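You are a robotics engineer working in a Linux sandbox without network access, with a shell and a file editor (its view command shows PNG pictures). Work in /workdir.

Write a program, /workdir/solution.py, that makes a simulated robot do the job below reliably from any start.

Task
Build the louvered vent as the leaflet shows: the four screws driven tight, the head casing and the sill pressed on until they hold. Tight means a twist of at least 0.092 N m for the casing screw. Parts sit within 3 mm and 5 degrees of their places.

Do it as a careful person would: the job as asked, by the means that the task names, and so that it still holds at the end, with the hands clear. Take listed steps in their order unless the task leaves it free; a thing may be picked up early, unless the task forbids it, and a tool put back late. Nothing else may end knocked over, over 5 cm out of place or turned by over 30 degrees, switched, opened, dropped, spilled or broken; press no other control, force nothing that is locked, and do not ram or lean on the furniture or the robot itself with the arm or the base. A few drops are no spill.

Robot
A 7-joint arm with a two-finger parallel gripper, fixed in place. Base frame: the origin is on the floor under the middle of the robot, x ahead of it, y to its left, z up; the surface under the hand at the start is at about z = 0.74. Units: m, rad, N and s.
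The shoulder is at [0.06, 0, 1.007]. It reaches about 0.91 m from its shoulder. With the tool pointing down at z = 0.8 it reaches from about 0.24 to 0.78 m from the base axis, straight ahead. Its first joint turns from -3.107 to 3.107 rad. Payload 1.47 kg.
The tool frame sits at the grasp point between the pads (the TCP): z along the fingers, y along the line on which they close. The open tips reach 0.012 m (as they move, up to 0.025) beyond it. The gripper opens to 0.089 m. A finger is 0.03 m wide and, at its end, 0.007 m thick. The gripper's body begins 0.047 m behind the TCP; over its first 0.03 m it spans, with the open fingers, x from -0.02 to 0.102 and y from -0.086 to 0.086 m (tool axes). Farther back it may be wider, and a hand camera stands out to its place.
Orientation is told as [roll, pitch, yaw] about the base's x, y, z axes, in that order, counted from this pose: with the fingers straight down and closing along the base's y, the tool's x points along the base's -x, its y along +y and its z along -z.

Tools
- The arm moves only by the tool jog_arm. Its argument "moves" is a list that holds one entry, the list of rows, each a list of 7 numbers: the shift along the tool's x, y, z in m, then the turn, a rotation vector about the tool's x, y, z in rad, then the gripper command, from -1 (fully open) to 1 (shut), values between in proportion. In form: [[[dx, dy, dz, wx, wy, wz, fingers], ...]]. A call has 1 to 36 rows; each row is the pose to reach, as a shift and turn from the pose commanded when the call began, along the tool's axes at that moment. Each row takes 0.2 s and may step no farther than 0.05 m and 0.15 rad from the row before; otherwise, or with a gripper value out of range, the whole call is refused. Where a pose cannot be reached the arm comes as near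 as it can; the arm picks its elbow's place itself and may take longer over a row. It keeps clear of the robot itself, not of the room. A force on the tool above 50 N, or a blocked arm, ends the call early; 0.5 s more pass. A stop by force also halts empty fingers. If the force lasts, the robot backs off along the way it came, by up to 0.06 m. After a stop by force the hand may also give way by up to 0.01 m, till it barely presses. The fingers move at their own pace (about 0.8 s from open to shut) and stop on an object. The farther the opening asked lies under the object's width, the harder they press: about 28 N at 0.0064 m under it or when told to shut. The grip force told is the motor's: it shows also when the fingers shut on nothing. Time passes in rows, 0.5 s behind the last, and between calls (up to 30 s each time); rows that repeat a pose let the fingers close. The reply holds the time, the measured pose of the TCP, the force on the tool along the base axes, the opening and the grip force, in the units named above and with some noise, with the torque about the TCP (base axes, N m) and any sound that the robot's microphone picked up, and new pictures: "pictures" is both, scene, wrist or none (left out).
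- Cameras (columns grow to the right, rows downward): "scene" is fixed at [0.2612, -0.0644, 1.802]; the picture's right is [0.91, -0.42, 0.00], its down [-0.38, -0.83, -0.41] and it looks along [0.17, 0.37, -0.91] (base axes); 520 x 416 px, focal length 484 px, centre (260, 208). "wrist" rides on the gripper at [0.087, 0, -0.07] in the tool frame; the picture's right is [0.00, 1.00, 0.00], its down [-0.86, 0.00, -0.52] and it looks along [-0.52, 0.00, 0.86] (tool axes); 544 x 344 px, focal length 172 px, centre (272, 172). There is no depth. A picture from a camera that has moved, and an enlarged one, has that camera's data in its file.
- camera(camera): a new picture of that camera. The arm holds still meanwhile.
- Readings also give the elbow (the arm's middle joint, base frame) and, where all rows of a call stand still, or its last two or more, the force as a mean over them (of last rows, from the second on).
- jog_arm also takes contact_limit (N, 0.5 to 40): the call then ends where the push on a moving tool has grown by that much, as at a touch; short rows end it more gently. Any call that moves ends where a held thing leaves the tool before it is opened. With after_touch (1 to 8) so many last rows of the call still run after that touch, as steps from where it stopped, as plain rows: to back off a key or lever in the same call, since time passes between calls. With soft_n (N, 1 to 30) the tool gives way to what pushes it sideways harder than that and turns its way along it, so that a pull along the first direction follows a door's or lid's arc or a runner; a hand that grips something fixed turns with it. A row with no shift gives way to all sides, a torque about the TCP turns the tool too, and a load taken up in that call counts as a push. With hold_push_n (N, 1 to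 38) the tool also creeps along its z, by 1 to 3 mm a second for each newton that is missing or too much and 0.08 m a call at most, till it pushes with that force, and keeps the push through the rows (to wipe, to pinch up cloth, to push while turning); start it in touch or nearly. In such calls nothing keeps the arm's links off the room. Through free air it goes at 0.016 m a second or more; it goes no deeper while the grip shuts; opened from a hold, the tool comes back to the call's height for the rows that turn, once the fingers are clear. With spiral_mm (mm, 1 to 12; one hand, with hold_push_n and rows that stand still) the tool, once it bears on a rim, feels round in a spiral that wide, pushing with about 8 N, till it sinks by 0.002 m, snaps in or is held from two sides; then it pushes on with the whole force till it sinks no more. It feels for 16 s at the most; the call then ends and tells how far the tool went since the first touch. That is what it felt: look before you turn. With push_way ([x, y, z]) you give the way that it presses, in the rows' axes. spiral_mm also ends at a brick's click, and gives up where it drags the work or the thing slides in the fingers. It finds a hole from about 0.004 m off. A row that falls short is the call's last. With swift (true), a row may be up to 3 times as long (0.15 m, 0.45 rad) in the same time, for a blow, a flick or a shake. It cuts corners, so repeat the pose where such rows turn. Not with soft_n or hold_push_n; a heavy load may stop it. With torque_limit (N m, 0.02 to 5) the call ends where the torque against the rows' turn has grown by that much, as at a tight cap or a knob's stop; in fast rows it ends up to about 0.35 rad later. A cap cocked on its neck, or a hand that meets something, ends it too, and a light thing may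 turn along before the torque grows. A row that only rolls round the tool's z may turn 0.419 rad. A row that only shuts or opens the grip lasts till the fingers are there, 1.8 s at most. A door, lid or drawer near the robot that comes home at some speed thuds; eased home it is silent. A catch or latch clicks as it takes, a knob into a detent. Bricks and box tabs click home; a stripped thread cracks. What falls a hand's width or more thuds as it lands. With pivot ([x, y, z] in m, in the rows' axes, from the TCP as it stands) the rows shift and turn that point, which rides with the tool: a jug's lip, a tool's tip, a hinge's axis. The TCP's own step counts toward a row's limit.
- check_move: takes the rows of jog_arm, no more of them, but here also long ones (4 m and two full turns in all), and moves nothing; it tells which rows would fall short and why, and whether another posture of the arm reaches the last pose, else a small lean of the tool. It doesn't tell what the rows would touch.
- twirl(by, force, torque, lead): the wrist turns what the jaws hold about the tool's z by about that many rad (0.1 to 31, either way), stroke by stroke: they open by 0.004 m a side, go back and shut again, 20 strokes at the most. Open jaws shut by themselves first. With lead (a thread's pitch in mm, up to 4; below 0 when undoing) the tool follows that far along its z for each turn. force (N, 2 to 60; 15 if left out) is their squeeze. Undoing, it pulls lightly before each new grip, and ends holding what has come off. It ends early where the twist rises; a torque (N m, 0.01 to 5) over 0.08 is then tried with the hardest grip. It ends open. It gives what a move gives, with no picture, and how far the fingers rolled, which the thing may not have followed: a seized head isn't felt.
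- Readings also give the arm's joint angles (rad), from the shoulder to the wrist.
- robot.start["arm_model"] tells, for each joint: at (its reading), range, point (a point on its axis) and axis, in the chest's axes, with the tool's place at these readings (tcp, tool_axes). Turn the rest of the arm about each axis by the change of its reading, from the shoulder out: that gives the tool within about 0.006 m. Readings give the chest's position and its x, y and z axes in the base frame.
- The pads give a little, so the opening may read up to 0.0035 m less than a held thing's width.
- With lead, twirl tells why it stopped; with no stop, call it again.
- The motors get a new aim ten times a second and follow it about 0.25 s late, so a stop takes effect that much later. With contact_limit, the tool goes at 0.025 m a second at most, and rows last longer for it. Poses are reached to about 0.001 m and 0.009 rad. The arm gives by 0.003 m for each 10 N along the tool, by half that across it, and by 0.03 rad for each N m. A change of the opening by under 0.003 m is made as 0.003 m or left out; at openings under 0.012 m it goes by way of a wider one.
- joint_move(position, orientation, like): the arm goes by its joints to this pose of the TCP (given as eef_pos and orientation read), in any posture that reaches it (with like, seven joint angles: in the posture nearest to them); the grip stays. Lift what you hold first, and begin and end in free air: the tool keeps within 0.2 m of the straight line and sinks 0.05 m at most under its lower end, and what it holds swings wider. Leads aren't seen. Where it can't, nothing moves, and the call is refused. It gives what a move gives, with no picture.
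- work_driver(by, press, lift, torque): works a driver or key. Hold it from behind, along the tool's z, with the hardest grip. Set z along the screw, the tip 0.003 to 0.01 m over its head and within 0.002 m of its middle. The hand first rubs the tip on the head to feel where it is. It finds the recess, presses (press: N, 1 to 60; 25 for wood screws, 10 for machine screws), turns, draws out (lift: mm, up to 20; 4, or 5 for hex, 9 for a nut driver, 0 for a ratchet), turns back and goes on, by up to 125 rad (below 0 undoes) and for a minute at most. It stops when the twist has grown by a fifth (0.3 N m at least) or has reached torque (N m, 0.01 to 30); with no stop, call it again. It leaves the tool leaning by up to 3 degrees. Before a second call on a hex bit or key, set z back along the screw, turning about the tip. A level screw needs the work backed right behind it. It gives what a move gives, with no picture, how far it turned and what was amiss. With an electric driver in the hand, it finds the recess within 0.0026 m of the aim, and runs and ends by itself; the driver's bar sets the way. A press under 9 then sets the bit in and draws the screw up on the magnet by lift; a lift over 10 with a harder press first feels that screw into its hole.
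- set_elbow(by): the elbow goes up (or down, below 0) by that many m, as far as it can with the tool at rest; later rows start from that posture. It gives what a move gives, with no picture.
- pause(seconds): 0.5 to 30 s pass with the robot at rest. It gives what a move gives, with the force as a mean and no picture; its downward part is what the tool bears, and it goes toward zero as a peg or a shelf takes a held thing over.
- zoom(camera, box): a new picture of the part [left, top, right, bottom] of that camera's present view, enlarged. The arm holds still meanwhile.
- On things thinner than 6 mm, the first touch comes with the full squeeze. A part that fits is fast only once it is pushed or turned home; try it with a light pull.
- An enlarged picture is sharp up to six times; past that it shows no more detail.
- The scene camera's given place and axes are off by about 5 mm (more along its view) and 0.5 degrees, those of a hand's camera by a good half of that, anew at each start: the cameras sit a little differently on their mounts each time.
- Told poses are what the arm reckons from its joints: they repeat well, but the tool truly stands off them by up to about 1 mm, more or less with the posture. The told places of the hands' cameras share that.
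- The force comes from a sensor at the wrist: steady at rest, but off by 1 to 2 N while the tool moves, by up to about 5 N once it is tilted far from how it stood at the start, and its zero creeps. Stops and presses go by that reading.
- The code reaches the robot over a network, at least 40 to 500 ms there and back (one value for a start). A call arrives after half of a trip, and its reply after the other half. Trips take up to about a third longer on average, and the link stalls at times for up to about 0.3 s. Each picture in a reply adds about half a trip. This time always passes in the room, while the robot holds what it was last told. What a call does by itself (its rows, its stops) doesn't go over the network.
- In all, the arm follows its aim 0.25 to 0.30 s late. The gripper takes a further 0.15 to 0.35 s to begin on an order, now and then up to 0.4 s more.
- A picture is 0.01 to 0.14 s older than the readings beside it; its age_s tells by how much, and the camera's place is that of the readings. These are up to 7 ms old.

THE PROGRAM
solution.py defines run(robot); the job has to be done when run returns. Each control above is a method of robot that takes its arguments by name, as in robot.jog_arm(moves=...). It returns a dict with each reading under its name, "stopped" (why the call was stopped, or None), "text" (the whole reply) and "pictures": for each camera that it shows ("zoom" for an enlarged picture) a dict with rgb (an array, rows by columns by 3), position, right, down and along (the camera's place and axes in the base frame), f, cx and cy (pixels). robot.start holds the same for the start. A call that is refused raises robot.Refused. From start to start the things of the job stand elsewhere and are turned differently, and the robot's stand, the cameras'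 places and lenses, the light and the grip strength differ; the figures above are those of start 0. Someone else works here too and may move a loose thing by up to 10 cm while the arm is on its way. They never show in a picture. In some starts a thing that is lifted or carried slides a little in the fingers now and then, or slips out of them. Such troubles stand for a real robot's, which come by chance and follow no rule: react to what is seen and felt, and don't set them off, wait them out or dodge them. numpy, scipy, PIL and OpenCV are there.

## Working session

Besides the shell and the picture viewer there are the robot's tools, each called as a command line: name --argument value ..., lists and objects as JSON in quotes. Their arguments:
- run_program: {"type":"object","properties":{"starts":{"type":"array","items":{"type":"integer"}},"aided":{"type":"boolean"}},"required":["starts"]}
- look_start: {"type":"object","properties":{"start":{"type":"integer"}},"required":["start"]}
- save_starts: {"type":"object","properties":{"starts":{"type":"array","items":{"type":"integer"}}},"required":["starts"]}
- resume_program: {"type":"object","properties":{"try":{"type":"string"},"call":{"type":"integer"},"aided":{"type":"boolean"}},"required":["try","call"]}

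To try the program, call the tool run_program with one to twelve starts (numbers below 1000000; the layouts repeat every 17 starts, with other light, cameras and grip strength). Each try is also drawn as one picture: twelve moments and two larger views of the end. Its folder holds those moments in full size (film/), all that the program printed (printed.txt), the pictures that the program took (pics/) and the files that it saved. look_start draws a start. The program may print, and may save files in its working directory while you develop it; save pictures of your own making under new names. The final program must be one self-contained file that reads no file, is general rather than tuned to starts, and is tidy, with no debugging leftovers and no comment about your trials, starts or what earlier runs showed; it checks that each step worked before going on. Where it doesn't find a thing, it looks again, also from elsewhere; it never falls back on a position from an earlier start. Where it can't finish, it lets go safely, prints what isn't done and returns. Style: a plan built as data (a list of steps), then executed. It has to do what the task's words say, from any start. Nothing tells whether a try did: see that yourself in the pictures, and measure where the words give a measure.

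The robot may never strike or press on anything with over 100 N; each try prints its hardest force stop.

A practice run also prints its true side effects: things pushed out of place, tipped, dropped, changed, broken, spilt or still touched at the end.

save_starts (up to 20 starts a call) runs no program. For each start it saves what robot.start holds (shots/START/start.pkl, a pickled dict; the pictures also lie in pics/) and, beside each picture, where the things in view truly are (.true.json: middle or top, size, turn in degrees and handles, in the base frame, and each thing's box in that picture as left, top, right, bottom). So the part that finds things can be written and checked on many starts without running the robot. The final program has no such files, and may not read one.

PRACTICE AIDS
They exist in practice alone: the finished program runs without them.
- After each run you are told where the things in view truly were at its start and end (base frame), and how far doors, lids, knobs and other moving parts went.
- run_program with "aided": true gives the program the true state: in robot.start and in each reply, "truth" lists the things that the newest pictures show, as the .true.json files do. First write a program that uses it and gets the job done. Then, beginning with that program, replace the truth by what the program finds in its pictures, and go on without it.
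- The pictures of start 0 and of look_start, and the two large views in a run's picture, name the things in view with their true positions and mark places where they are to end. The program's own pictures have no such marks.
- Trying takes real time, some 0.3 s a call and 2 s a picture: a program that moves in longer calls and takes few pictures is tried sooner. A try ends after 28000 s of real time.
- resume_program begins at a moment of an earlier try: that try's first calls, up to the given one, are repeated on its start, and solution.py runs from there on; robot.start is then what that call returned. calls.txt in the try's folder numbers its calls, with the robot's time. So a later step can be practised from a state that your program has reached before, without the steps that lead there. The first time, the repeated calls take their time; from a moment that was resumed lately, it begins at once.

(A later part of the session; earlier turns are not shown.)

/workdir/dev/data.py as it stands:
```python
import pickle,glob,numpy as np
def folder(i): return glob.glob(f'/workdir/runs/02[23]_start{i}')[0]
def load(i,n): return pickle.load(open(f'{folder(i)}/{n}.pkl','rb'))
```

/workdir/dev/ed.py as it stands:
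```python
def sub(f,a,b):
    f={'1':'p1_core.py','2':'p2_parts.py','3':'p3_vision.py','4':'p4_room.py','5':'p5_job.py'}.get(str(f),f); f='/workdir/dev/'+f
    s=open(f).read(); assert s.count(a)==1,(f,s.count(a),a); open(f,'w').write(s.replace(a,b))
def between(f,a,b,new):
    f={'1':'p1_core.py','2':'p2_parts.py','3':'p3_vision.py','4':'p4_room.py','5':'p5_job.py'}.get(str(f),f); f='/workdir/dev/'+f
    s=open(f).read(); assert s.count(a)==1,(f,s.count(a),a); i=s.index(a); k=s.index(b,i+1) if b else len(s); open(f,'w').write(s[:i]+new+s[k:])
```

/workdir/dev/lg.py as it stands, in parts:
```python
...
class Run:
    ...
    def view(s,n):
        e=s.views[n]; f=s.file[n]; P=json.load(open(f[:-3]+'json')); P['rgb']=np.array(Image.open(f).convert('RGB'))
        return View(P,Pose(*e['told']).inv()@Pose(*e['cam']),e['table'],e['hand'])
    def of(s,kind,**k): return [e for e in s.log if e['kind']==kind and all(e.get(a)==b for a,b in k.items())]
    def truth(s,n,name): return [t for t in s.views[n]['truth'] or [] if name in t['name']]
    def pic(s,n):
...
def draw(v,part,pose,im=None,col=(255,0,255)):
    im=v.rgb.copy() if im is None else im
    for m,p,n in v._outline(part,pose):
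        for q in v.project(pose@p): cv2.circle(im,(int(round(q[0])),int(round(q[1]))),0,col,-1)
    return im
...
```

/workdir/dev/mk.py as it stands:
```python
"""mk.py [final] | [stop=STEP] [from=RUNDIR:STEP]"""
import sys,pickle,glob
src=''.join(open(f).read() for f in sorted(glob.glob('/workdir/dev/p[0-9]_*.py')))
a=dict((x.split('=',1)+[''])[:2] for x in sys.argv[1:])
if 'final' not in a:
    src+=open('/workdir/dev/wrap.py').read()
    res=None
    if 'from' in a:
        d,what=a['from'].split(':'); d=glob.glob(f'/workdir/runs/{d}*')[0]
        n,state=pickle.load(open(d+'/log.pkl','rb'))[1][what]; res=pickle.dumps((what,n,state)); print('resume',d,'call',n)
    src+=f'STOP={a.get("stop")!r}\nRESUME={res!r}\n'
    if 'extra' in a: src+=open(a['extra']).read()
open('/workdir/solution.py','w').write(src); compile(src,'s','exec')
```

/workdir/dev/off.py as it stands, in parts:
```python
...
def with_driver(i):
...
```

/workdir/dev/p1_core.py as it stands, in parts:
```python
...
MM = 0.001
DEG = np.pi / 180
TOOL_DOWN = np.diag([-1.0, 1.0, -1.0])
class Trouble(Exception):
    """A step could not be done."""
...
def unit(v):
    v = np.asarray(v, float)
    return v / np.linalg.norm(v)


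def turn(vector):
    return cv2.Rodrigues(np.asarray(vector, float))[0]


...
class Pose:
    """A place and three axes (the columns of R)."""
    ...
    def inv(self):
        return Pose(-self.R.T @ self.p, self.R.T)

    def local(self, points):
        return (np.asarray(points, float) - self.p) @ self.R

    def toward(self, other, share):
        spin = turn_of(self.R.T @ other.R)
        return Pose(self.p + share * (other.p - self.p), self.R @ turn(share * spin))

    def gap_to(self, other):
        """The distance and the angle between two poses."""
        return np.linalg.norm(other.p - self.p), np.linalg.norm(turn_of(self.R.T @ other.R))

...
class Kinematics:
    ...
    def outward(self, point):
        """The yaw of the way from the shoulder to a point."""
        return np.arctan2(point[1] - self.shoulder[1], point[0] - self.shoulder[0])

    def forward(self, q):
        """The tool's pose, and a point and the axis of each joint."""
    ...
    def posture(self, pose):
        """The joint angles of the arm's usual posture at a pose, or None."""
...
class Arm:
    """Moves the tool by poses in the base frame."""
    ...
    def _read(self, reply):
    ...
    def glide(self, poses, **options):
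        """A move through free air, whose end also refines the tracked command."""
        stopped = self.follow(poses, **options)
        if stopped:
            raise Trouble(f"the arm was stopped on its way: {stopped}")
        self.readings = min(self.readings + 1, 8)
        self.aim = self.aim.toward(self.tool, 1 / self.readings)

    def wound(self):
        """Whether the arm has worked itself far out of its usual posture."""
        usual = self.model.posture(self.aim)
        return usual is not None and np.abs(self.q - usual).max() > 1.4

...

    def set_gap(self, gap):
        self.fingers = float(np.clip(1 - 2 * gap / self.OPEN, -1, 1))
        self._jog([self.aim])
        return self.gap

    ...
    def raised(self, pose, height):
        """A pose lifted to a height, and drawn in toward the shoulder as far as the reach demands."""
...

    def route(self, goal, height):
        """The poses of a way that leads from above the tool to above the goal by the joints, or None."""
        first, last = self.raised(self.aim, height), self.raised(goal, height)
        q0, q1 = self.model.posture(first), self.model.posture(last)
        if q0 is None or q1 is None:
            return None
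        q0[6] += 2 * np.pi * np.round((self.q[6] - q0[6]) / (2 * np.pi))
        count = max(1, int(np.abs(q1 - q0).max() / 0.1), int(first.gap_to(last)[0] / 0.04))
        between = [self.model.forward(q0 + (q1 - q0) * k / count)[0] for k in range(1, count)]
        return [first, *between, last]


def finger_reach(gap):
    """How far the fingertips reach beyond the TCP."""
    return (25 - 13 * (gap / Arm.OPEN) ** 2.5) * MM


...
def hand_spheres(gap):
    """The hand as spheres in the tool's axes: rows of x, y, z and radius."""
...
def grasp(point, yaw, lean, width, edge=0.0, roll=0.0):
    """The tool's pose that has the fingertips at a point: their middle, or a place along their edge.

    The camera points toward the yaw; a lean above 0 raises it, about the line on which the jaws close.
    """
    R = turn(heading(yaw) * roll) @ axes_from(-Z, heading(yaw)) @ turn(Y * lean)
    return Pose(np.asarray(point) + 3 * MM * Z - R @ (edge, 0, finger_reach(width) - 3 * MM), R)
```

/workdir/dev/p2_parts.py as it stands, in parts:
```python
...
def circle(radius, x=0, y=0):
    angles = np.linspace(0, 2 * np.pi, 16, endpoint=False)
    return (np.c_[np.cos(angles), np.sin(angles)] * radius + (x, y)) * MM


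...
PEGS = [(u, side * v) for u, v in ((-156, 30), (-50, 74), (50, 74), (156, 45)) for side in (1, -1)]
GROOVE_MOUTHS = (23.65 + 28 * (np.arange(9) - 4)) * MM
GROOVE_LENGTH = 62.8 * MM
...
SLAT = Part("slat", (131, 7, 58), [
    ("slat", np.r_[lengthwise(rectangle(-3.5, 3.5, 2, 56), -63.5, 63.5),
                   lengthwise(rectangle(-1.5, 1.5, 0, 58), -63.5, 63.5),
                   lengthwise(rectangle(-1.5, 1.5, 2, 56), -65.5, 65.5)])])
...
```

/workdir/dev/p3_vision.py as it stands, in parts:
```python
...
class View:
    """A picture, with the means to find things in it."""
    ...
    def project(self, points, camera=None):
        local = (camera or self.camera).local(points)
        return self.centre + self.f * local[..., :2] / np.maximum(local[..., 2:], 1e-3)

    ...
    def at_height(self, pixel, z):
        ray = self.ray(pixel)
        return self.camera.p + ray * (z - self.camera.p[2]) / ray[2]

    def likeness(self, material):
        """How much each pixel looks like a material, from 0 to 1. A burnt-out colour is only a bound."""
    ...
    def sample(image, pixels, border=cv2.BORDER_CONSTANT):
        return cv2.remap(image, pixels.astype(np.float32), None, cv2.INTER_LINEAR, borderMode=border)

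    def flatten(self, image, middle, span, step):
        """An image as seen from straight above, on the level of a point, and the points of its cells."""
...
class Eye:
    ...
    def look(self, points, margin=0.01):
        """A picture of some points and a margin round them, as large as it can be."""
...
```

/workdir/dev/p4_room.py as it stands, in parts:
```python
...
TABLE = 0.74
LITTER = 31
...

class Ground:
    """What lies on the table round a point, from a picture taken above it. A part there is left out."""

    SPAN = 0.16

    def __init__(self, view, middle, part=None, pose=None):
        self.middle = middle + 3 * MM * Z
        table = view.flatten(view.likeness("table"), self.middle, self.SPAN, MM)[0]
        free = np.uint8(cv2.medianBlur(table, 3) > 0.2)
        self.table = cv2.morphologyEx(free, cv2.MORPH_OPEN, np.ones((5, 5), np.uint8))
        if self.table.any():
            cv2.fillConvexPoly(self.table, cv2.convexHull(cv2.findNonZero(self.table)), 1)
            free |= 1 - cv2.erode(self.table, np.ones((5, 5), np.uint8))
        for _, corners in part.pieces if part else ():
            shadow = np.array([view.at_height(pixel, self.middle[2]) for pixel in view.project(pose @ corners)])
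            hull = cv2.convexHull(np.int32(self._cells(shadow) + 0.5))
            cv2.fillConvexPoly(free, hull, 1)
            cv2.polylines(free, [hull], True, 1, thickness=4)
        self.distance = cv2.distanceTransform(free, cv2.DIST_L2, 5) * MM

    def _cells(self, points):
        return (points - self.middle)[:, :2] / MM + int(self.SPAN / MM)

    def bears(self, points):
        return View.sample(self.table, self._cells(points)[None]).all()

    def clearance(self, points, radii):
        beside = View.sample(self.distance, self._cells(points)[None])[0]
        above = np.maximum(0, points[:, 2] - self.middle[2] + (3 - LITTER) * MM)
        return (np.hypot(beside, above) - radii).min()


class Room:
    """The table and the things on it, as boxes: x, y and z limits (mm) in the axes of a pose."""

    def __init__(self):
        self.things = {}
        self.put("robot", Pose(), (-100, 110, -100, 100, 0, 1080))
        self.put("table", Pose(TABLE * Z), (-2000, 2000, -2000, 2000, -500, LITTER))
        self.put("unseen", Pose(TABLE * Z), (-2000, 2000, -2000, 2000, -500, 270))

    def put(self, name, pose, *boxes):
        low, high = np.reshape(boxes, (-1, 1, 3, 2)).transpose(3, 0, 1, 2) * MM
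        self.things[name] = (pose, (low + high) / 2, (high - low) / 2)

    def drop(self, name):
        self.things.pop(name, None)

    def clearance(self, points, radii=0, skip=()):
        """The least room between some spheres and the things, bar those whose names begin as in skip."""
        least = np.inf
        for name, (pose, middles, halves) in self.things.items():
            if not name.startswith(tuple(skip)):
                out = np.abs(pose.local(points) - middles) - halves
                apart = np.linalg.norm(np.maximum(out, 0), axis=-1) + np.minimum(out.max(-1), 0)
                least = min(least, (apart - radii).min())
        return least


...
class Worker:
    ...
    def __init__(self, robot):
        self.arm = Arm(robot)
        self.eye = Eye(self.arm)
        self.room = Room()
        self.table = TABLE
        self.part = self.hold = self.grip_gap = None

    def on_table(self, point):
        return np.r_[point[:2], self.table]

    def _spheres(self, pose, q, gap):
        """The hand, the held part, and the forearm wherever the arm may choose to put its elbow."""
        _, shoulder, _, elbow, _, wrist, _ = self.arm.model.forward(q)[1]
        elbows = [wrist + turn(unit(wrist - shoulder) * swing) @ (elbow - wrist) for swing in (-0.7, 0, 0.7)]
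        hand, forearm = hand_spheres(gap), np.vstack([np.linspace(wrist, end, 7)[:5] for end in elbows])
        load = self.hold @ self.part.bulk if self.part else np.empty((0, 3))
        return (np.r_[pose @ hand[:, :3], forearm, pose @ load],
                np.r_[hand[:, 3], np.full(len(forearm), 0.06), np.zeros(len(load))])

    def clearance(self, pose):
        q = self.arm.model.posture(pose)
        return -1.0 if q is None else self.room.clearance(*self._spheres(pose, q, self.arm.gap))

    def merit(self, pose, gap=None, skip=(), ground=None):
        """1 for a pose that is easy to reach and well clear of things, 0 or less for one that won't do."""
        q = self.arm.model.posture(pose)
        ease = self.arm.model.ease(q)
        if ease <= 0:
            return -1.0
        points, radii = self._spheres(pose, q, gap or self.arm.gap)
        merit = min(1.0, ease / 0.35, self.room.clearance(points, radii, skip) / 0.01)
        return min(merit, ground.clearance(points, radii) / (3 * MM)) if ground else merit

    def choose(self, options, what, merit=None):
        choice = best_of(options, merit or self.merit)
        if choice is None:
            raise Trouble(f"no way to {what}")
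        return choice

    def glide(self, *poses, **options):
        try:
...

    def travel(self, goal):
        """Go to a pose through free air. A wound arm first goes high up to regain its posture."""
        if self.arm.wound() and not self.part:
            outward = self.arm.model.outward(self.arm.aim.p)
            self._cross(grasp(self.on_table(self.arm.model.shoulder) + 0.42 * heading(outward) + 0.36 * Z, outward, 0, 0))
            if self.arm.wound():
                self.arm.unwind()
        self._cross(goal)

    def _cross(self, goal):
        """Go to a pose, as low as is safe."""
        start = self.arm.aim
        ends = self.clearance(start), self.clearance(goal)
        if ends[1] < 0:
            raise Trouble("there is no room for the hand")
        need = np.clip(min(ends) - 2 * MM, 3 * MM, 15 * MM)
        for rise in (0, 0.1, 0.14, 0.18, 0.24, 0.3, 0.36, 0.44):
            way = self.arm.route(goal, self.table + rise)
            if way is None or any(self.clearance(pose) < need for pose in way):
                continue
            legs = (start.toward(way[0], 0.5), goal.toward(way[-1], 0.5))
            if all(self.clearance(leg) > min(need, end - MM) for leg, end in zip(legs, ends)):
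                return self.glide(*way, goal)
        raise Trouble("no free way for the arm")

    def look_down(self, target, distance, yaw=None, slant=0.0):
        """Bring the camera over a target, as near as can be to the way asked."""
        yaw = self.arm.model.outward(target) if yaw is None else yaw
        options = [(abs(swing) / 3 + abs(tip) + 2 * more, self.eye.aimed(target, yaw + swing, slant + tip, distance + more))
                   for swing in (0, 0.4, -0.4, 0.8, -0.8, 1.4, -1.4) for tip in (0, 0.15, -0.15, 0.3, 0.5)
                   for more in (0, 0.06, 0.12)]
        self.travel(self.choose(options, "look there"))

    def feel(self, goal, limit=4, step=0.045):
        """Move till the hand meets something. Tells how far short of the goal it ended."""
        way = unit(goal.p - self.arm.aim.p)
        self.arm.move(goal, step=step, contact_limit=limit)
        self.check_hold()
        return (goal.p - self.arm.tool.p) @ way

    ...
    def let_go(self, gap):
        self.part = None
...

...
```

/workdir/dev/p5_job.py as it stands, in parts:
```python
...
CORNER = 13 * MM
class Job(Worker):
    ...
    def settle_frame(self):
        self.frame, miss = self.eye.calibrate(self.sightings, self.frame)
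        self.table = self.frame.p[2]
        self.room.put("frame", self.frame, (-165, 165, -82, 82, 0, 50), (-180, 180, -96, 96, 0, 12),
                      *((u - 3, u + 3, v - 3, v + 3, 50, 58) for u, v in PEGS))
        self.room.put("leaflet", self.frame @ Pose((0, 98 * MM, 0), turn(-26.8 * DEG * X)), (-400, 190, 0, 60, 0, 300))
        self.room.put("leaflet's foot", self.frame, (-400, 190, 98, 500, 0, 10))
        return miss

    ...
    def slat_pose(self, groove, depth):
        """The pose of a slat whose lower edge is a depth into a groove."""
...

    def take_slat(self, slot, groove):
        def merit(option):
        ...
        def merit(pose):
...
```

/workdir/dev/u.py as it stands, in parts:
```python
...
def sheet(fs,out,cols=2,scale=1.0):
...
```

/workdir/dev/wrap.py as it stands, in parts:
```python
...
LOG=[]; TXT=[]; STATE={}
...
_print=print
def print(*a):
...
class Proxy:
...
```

View /workdir/pics/a.png

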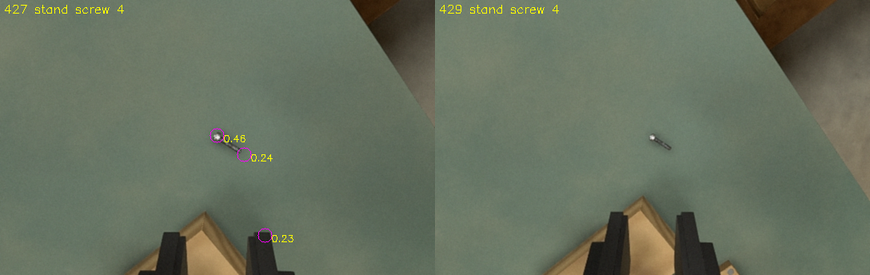

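```bash
cd /workdir/dev; cat > t20.py <<'E'
__name__='x'; exec(open('/workdir/dev/lg.py').read())
ims=[]
for name,ks in (('033_start1',(0,1,9,13)),('033_start5',(1,4,5)),('033_start3',(3,9,15)),('033_start4',(5,11,17)),('033_start6',(7,13,17))):
    r=Run(name); H=r.of('held',part='slat')
    for k in ks:
        e=H[k]; v=r.view(e['n']); P=Pose(*e['tool'])@Pose(*e['hold'])
        a=draw(v,SLAT,P,col=(0,255,255)); ims.append(a[:,232:312])
sheet(ims,'/workdir/pics/a.png',16,1.15)
E
python3 t20.py
```

```text
(no output)
```

View /workdir/pics/a.png

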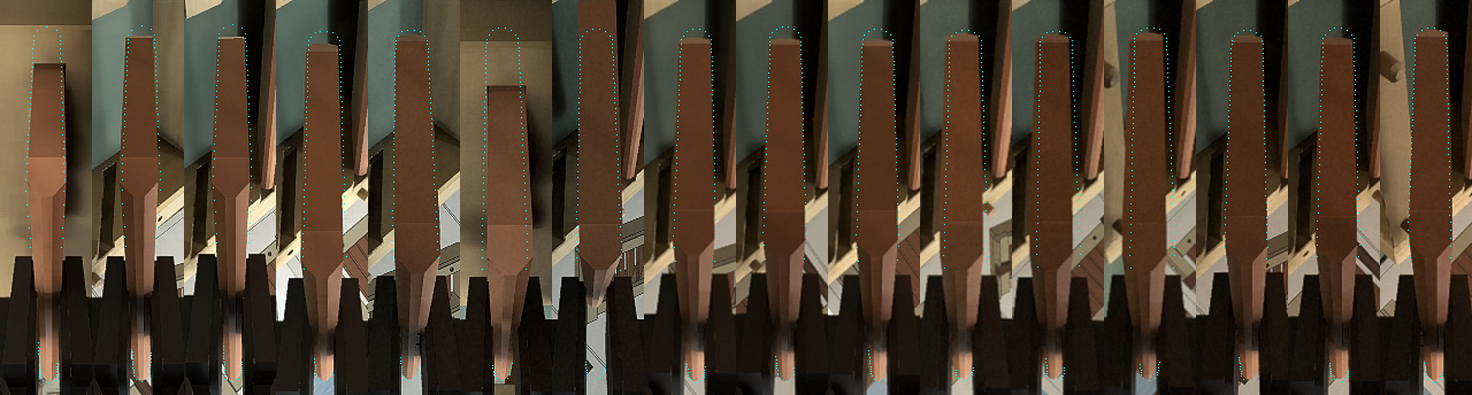

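```bash
cd /workdir/dev; cat > x_j.py <<'E'
def run(robot):
    arm=Arm(robot); m=arm.model
    goal=grasp(np.array([0.55,-0.1,0.95]),1.2,0.4,0.02)
    q1=m.posture(goal); q0=arm.q.copy()
    o=Rotation.from_matrix(goal.R@TOOL_DOWN).as_euler("xyz")
    r=robot.joint_move(position=goal.p.tolist(),orientation=o.tolist(),like=q1.tolist())
    _print(q0,q1,r['joint angles'],r['t'])
    pickle.dump(([m.forward(q0+(q1-q0)*k/20)[0].p for k in range(21)],[m.forward(q0+(q1-q0)*k/20)[1][3] for k in range(21)],{k:v for k,v in robot.start['pictures']['scene'].items() if k!='rgb'}),open('path.pkl','wb'))
E
python3 mk.py extra=x_j.py
```

```text
(no output)
```

run_program --starts '[0]' --aided true

```text
start 0: the program ran to its end; ended at 4 s after 1 calls; force stops 0; side effects: none; picture: runs/034_start0/film.png
truly, at the start (base frame, m): louver slat middle [0.126, 0.55, 0.774], turned 45.0 degrees; louver slat middle [0.146, 0.57, 0.774], turned 45.0 degrees; louver slat middle [0.166, 0.59, 0.774], turned 45.0 degrees; louver slat middle [0.185, 0.609, 0.774], turned 45.0 degrees; louver slat middle [0.205, 0.629, 0.774], turned 45.0 degrees; louver slat middle [0.225, 0.649, 0.774], turned 45.0 degrees; louver slat middle [0.245, 0.669, 0.774], turned 45.0 degrees; louver slat middle [0.265, 0.689, 0.774], turned 45.0 degrees; louver slat middle [0.284, 0.708, 0.774], turned 45.0 degrees; side casing middle [0.297, 0.303, 0.746], turned -45.0 degrees; side casing middle [0.331, 0.399, 0.746], turned 135.0 degrees; head casing middle [0.563, 0.205, 0.755], turned -46.0 degrees; dark sill middle [0.608, 0.11, 0.753], turned 138.0 degrees; casing screw middle [0.435, 0.152, 0.743], turned -135.0 degrees; casing screw middle [0.523, 0.233, 0.743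], turned 155.0 degrees; casing screw middle [0.654, -0.005, 0.743], turned -93.0 degrees
truly, at the end (base frame, m): louver slat middle [0.126, 0.55, 0.774], turned 45.0 degrees; louver slat middle [0.146, 0.57, 0.774], turned 45.0 degrees; louver slat middle [0.166, 0.59, 0.774], turned 45.0 degrees; louver slat middle [0.185, 0.609, 0.774], turned 45.0 degrees; louver slat middle [0.205, 0.629, 0.774], turned 45.0 degrees; louver slat middle [0.225, 0.649, 0.774], turned 45.0 degrees; louver slat middle [0.245, 0.669, 0.774], turned 45.0 degrees; louver slat middle [0.265, 0.689, 0.774], turned 45.0 degrees; louver slat middle [0.284, 0.708, 0.774], turned 45.0 degrees; side casing middle [0.297, 0.303, 0.746], turned -45.0 degrees; side casing middle [0.331, 0.399, 0.746], turned 135.0 degrees; head casing middle [0.563, 0.205, 0.755], turned -46.0 degrees; dark sill middle [0.608, 0.11, 0.753], turned 138.0 degrees; casing screw middle [0.435, 0.152, 0.743], turned -135.0 degrees; casing screw middle [0.523, 0.233, 0.743], turned 155.0 degrees; casing screw middle [0.654, -0.005, 0.743], turned -93.0 degrees
[ 1.4  0.1  0.   1.6 -0.   1.4 -1.8] [-0.4  0.1  0.   2.   0.4  1.1 -1.8] [-0.222, 0.093, -0.168, 1.953, 0.461, 1.148, -1.789] 3.7
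```

```bash
cd /workdir; python3 - <<'E'
import sys; sys.path.insert(0,'dev')
from u import *
import glob,cv2
d=sorted(glob.glob('runs/034*'))[0]; P,E,c=pickle.load(open(d+'/path.pkl','rb'))
R=np.column_stack([c['right'],c['down'],c['along']]); ims=[]
for f in sorted(glob.glob(d+'/film/*'))[2:10]:
    im=np.array(Image.open(f).convert('RGB'))
    for pts,col in ((P,(255,0,0)),(E,(0,0,255))):
      for p in pts:
        l=(p-c['position'])@R; cv2.circle(im,(int(c['cx']+c['f']*l[0]/l[2]),int(c['cy']+c['f']*l[1]/l[2])),2,col,-1)
    ims.append(im)
print(sorted(glob.glob(d+'/film/*'))[-1],len(ims)); sheet(ims,'pics/a.png',4,0.6)
E
```

```text
runs/034_start0/film/11_4s.png 8
```

View /workdir/pics/a.png

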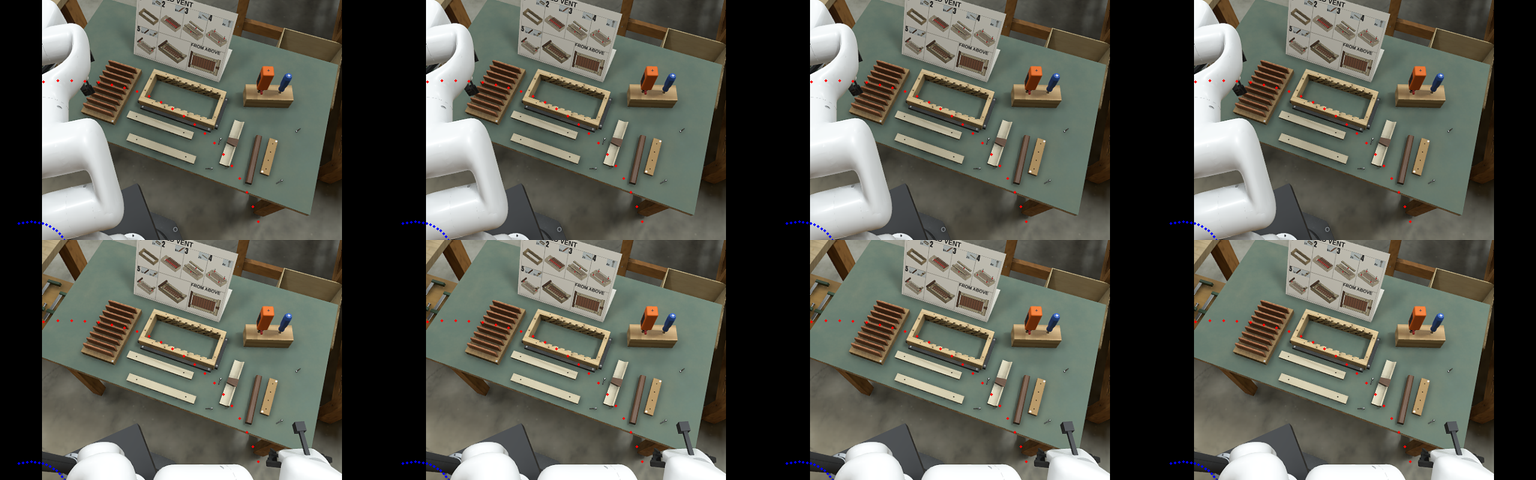

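```bash
cd /workdir/dev; cat > t21.py <<'E'
exec(open('/workdir/dev/off.py').read())
for i in range(17):
    j=with_driver(i); out=f'{i} '
    for t in [t for t in j.T if 'casing screw' in t['name']]:
        c=j.on_table(np.array(t['centre'])); r=np.linalg.norm((c-j.arm.model.shoulder)[:2]); o=j.arm.model.outward(c)
        def ok(yaw,leans,rolls):
            return max(j.merit(grasp(c,yaw+f,l*DEG,0.009,-CORNER*np.sign(l),ro*DEG),0.02,['table']) for f in (0,np.pi) for l in leans for ro in rolls)
        s=''.join('%d'%max(0,9.4*ok(o+a*DEG,(0,20,-20,40,-40,55),(0,))) for a in range(-90,90,15))
        if '0' in s:
            s2=''.join('%d'%max(0,9.4*ok(o+a*DEG,(0,15,-15,30,-30,45,-45,60),(0,12,-12))) for a in range(-90,90,15))
            out+=f'| {np.round(j.frame.local(c)[:2]*1000)} r{r:.2f} yaw {((t["yaw"]-o/DEG+90)%180-90):.0f} {s} {s2} '
    print(out)
E
python3 t21.py
```

```text
0 
1 
2 | [454.  32.] r0.82 yaw -87 000584048500 000998589900 
3 | [257.   5.] r0.67 yaw 55 000000000000 000000000111 | [529. -41.] r0.82 yaw 19 000083038500 000998689900 | [456. -69.] r0.75 yaw -34 005999999990 999999999999 | [214.   2.] r0.65 yaw -36 000000000000 000000001344 
4 | [443. 125.] r0.81 yaw -53 000000000000 000000520000 
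5 
6 
7 
8 
9 | [456. -34.] r0.76 yaw -13 000799999990 899999899999 | [310.  -6.] r0.67 yaw 59 500000005999 950000269999 
10 | [199.   7.] r0.61 yaw 17 485000000012 999224322358 
11 | [441.  -2.] r0.75 yaw -55 005999999990 999999999999 | [ 159. -120.] r0.47 yaw -26 556401246996 666789999999 | [192.   1.] r0.59 yaw 63 004000000000 246220000000 
12 | [203. -41.] r0.56 yaw 85 610021000045 960103676678 
13 | [319.   0.] r0.58 yaw 85 000030014996 000113789999 
14 | [516. -96.] r0.81 yaw 83 000992029900 007999999970 
15 
16 | [ 139. -107.] r0.53 yaw 59 000000020000 000000353100 | [201.  -7.] r0.64 yaw 16 585000000024 999446443567 
```

```bash
cd /workdir/dev; cp -r /workdir/dev /workdir/dev_bak1; python3 - <<'E'
from ed import *
between(1,"    def wound(self):","    def set_gap",'''    def unwinding(self):
        """The postures by which the arm regains its usual one; none if it has not drifted from it."""
        usual = self.model.posture(self.aim)
        if usual is None or np.abs(self.q - usual).max() < 0.6:
            return []
        return np.linspace(self.q, usual, 12)

    def unwind(self):
        orientation = Rotation.from_matrix(self.aim.R @ TOOL_DOWN).as_euler("xyz")
        self._read(self.robot.joint_move(position=self.aim.p.tolist(), orientation=orientation.tolist(),
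                                         like=self.model.posture(self.aim).tolist()))
        self.aim, self.readings = self.tool, 1

''')
between(1,"    def route(self, goal, height):","def finger_reach",'''    def route(self, goal, height, straight):
        """The poses of a way from above the tool to above the goal, straight or by the joints; or None."""
        first, last = self.raised(self.aim, height), self.raised(goal, height)
        q0, q1 = self.model.posture(first), self.model.posture(last)
        if q0 is None or q1 is None:
            return None
        q0[6] += 2 * np.pi * np.round((self.q[6] - q0[6]) / (2 * np.pi))
        count = max(1, int(np.abs(q1 - q0).max() / 0.1), int(first.gap_to(last)[0] / 0.02))
        if not straight:
            return [first, *(self.model.forward(q0 + (q1 - q0) * k / count)[0] for k in range(1, count)), last]
        way = [first.toward(last, k / count) for k in range(count + 1)]
        postures = [q0] + [self.model.posture(pose) for pose in way[1:]]
        if all(self.model.ease(q) > 0 for q in postures[1:-1]) and np.abs(np.diff(postures, axis=0)).max() < 0.5:
            return way
        return None


''')
sub(1,"int(first.gap_to(last)[0] / 0.02))","int(first.gap_to(last)[0] / (0.025 if straight else 0.04)))")
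between(4,"class Ground:","class Room:",'''class Ground:
    """What lies on the table round a point, from a picture taken above it.

    known: the corners of convex things that are left out of it.
    """

    SPAN = 0.16

    def __init__(self, view, middle, known=()):
        self.middle = middle + 3 * MM * Z
        table = view.flatten(view.likeness("table"), self.middle, self.SPAN, MM)[0]
        free = np.uint8(cv2.medianBlur(table, 3) > 0.2)
        self.table = cv2.morphologyEx(free, cv2.MORPH_OPEN, np.ones((5, 5), np.uint8))
        if self.table.any():
            cv2.fillConvexPoly(self.table, cv2.convexHull(cv2.findNonZero(self.table)), 1)
            free |= 1 - cv2.erode(self.table, np.ones((5, 5), np.uint8))
        for corners in known:
            shadow = np.array([view.at_height(pixel, self.middle[2]) for pixel in view.project(corners)])
            hull = cv2.convexHull(np.int32(self._cells(shadow) + 0.5))
            cv2.fillConvexPoly(free, hull, 1)
            cv2.polylines(free, [hull], True, 1, thickness=4)
        self.distance = cv2.distanceTransform(free, cv2.DIST_L2, 5) * MM

    def _cells(self, points):
        return (points - self.middle)[:, :2] / MM + int(self.SPAN / MM)

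    def bears(self, points):
        return View.sample(self.table, self._cells(points)[None]).all()

    def clearance(self, points, radii):
        beside = View.sample(self.distance, self._cells(points)[None])[0]
        above = np.maximum(0, points[:, 2] - self.middle[2] + (3 - LITTER) * MM)
        return (np.hypot(beside, above) - radii).min()


''')
sub(4,'''        self.put("table", Pose(TABLE * Z), (-2000, 2000, -2000, 2000, -500, LITTER))
        self.put("unseen", Pose(TABLE * Z), (-2000, 2000, -2000, 2000, -500, 270))
''','''        for name, top in (("table", 0), ("litter", LITTER), ("unseen", 270)):
            self.put(name, Pose(TABLE * Z), (-2000, 2000, -2000, 2000, -500, top))
''')
sub(4,"self.part = self.hold = self.grip_gap = None","self.part = self.hold = self.grip_gap = self.ground = None")
between(4,"    def _spheres(self","    def choose(",'''    def _spheres(self, pose, q, gap):
        """The hand, the held part, and the forearm wherever the arm may choose to put its elbow."""
        _, shoulder, _, elbow, _, wrist, _ = self.arm.model.forward(q)[1]
        elbows = [wrist + turn(unit(wrist - shoulder) * swing) @ (elbow - wrist) for swing in (-0.6, 0, 0.6)]
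        hand, forearm = hand_spheres(gap), np.vstack([np.linspace(wrist, end, 7)[:5] for end in elbows])
        load = self.hold @ self.part.bulk if self.part else np.empty((0, 3))
        return (np.r_[pose @ hand[:, :3], forearm, pose @ load],
                np.r_[hand[:, 3], np.full(len(forearm), 0.06), np.zeros(len(load))])

    def _clearances(self, pose, q, gap, skip=()):
        """The room left to the known things and to the small ones on the table."""
        spheres = self._spheres(pose, q, gap or self.arm.gap)
        if self.ground is None:
            return self.room.clearance(*spheres, skip), np.inf
        return self.room.clearance(*spheres, ["litter", *skip]), self.ground.clearance(*spheres)

    def clearance(self, pose, q=None):
        q = self.arm.model.posture(pose) if q is None else q
        return -1.0 if q is None else min(self._clearances(pose, q, None))

    def merit(self, pose, gap=None, skip=()):
        """1 for a pose that is easy to reach and well clear of things, 0 or less for one that won't do."""
        q = self.arm.model.posture(pose) if pose.z[2] < -0.3 else None
        ease = self.arm.model.ease(q)
        if ease <= 0:
            return -1.0
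        things, litter = self._clearances(pose, q, gap, skip)
        return min(1.0, ease / 0.35, things / 0.01, litter / (3 * MM))

''')
between(4,"    def travel(self, goal):","    def look_down(",'''    def travel(self, goal):
        """Go to a pose through free air. An empty hand stops on the way if the arm's posture has drifted."""
        way = self._way_to(goal)
        if self.part:
            return self.glide(*way, goal)
        self.glide(*way)
        for _ in range(5):
            postures = self.arm.unwinding()
            if not len(postures):
                break
            if min(self.clearance(self.arm.model.forward(q)[0], q) for q in postures) > 0.025:
                self.arm.unwind()
                break
            higher = self.arm.raised(self.arm.aim, self.arm.aim.p[2] + 0.06)
            if min(self.merit(higher), self.merit(higher.toward(self.arm.aim, 0.5))) <= 0:
                break
            way.append(higher)
            self.glide(higher)
        if max(self.arm.aim.gap_to(goal)) > 2 * MM:
            self.glide(*self._way_to(goal), goal)

    def _way_to(self, goal):
        """The lowest safe way to a place above a pose."""
        start = self.arm.aim
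        ends = self.clearance(start), self.clearance(goal)
        if ends[1] < 0:
            raise Trouble("there is no room for the hand")
        need = np.clip(min(ends) - 2 * MM, 3 * MM, 15 * MM)
        for rise in (0, 0.075, 0.1, 0.125, 0.15, 0.18, 0.24, 0.3, 0.36, 0.44):
            for straight in (True, False) if self.part else (False,):
                way = self.arm.route(goal, self.table + rise, straight)
                if way is None or any(self.clearance(pose) < need for pose in way):
                    continue
                legs = (start.toward(way[0], 0.5), goal.toward(way[-1], 0.5))
                if all(self.clearance(leg) > min(need, end - MM) for leg, end in zip(legs, ends)):
                    return way
        raise Trouble("no free way for the arm")

''')
sub(4,"            way.append(higher)\n","")
between(5,'''        self.room.put("frame", self.frame,''','''        self.room.put("leaflet", ''','''        self.room.put("table", self.frame, (-2000, 2000, -2000, 2000, -500, 0))
        self.room.put("frame", self.frame, *FRAME_BOXES)
''')
sub(2,"GROOVE_MOUTHS =",'''FRAME_BOXES = [*((u - 3, u + 3, v - 3, v + 3, 50, 58) for u, v in PEGS),
               *((-165, 165, v - 9, v + 9, 0, 50) for v in (-73, 73)),
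               *((u - 9, u + 9, -82, 82, 0, 50) for u in (-156, 156)),
               *((-180, 180, v - 7, v + 7, 0, 12) for v in (-89, 89)),
               *((u - 8, u + 8, -96, 96, 0, 12) for u in (-172, 172))]
GROOVE_MOUTHS =''')
E
cat > x_d.py <<'E'
DROPS={1:0.0,3:0.45,5:0.8}
def survey(self,spot,tag):
    self.arm.set_gap(0.085); o=self.arm.model.outward(spot)
    for swing,slant in ((0,0),(0,30),(70,30),(-70,30)):
        self.look_down(spot,0.3,o+swing*DEG,slant*DEG); self.eye.look(spot,0.14)
        LOG.append(dict(kind='survey',n=Proxy.n,tag=tag,spot=spot))
_fs=Job.fit_slat
def fit_slat(self,groove):
    n=len(STATE.setdefault('dropped',[]))
    while groove+n in DROPS:
        f=DROPS[groove+n]; self.take_slat(groove+n,groove); STATE['dropped'].append(groove+n); n+=1
        way=self._way_to(self.slat_pose(groove,-0.025)@self.hold.inv())
        if f: self.glide(*way[:int(f*len(way))+1])
        spot=self.on_table(self.arm.aim@self.hold.p)+0.03*Z; self.let_go(0.012); self.rise(0.05)
        survey(self,spot,groove+n-1)
        if n==3:
            self.look_down(self.frame@(-0.14,0,0),0.45); self.eye.look(self.frame@(-0.14,0,0),0.25); raise SystemExit
    self.take_slat(groove+n,groove); _fs(self,groove)
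PLAN=[(s[0],fit_slat,*s[2:]) if s[1] is _fs else s for s in PLAN if 'again' not in s[0]]
_run2=run
def run(robot):
    try: _run2(robot)
    except SystemExit: pass
E
python3 mk.py extra=x_d.py
```

```text
(no output)
```

run_program --starts '[0]' --aided true

```text
start 0: the program ran to its end; ended at 336 s after 165 calls; force stops 0; side effects: none; picture: runs/035_start0/film.png
truly, at the start (base frame, m): louver slat middle [0.126, 0.55, 0.774], turned 45.0 degrees; louver slat middle [0.146, 0.57, 0.774], turned 45.0 degrees; louver slat middle [0.166, 0.59, 0.774], turned 45.0 degrees; louver slat middle [0.185, 0.609, 0.774], turned 45.0 degrees; louver slat middle [0.205, 0.629, 0.774], turned 45.0 degrees; louver slat middle [0.225, 0.649, 0.774], turned 45.0 degrees; louver slat middle [0.245, 0.669, 0.774], turned 45.0 degrees; louver slat middle [0.265, 0.689, 0.774], turned 45.0 degrees; louver slat middle [0.284, 0.708, 0.774], turned 45.0 degrees; side casing middle [0.297, 0.303, 0.746], turned -45.0 degrees; side casing middle [0.331, 0.399, 0.746], turned 135.0 degrees; head casing middle [0.563, 0.205, 0.755], turned -46.0 degrees; dark sill middle [0.608, 0.11, 0.753], turned 138.0 degrees; casing screw middle [0.435, 0.152, 0.743], turned -135.0 degrees; casing screw middle [0.523, 0.233, 0.743], turned 155.0 degrees; casing screw middle [0.654, -0.005, 0.743], turned -93.0 degrees
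truly, at the end (base frame, m): louver slat middle [0.126, 0.55, 0.774], turned 45.0 degrees; louver slat middle [0.146, 0.57, 0.774], turned 45.0 degrees; louver slat middle [0.165, 0.59, 0.774], turned 45.0 degrees; louver slat middle [0.474, 0.43, 0.773], turned -130.0 degrees; louver slat middle [0.423, 0.503, 0.767], turned -45.0 degrees; louver slat middle [0.269, 0.568, 0.76], turned -45.0 degrees; louver slat middle [0.403, 0.523, 0.767], turned -45.0 degrees; louver slat middle [0.264, 0.689, 0.774], turned 45.0 degrees; louver slat middle [0.383, 0.543, 0.767], turned -45.0 degrees; side casing middle [0.297, 0.303, 0.746], turned -45.0 degrees; side casing middle [0.333, 0.397, 0.746], turned 135.0 degrees; head casing middle [0.563, 0.205, 0.755], turned -46.0 degrees; dark sill middle [0.608, 0.11, 0.753], turned 138.0 degrees; casing screw middle [0.435, 0.152, 0.743], turned -135.0 degrees; casing screw middle [0.523, 0.233, 0.743], turned 155.0 degrees; casing screw middle [0.654, -0.005, 0.743], turned -93.0 degrees
```

```bash
cd /workdir/dev; python3 - <<'E'
__name__='x'; exec(open('/workdir/dev/lg.py').read())
r=Run('035'); sheet([r.pic(e['n']) for e in r.of('survey')],'/workdir/pics/a.png',4,0.7)
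print([e['n'] for e in r.of('survey')]); print(r.truth(r.of('survey')[-1]['n'],'slat')[-1])
E
grep -c UNWIND /workdir/runs/035*/log.txt
```

```text
[71, 73, 75, 79, 113, 115, 117, 120, 154, 156, 158, 163]
{'name': 'louver slat', 'centre': [0.383, 0.543, 0.767], 'size': [0.007, 0.131, 0.058], 'yaw': -45.0, 'tilt': 46, 'foot_top_z': [0.744, 0.79]}
2
```

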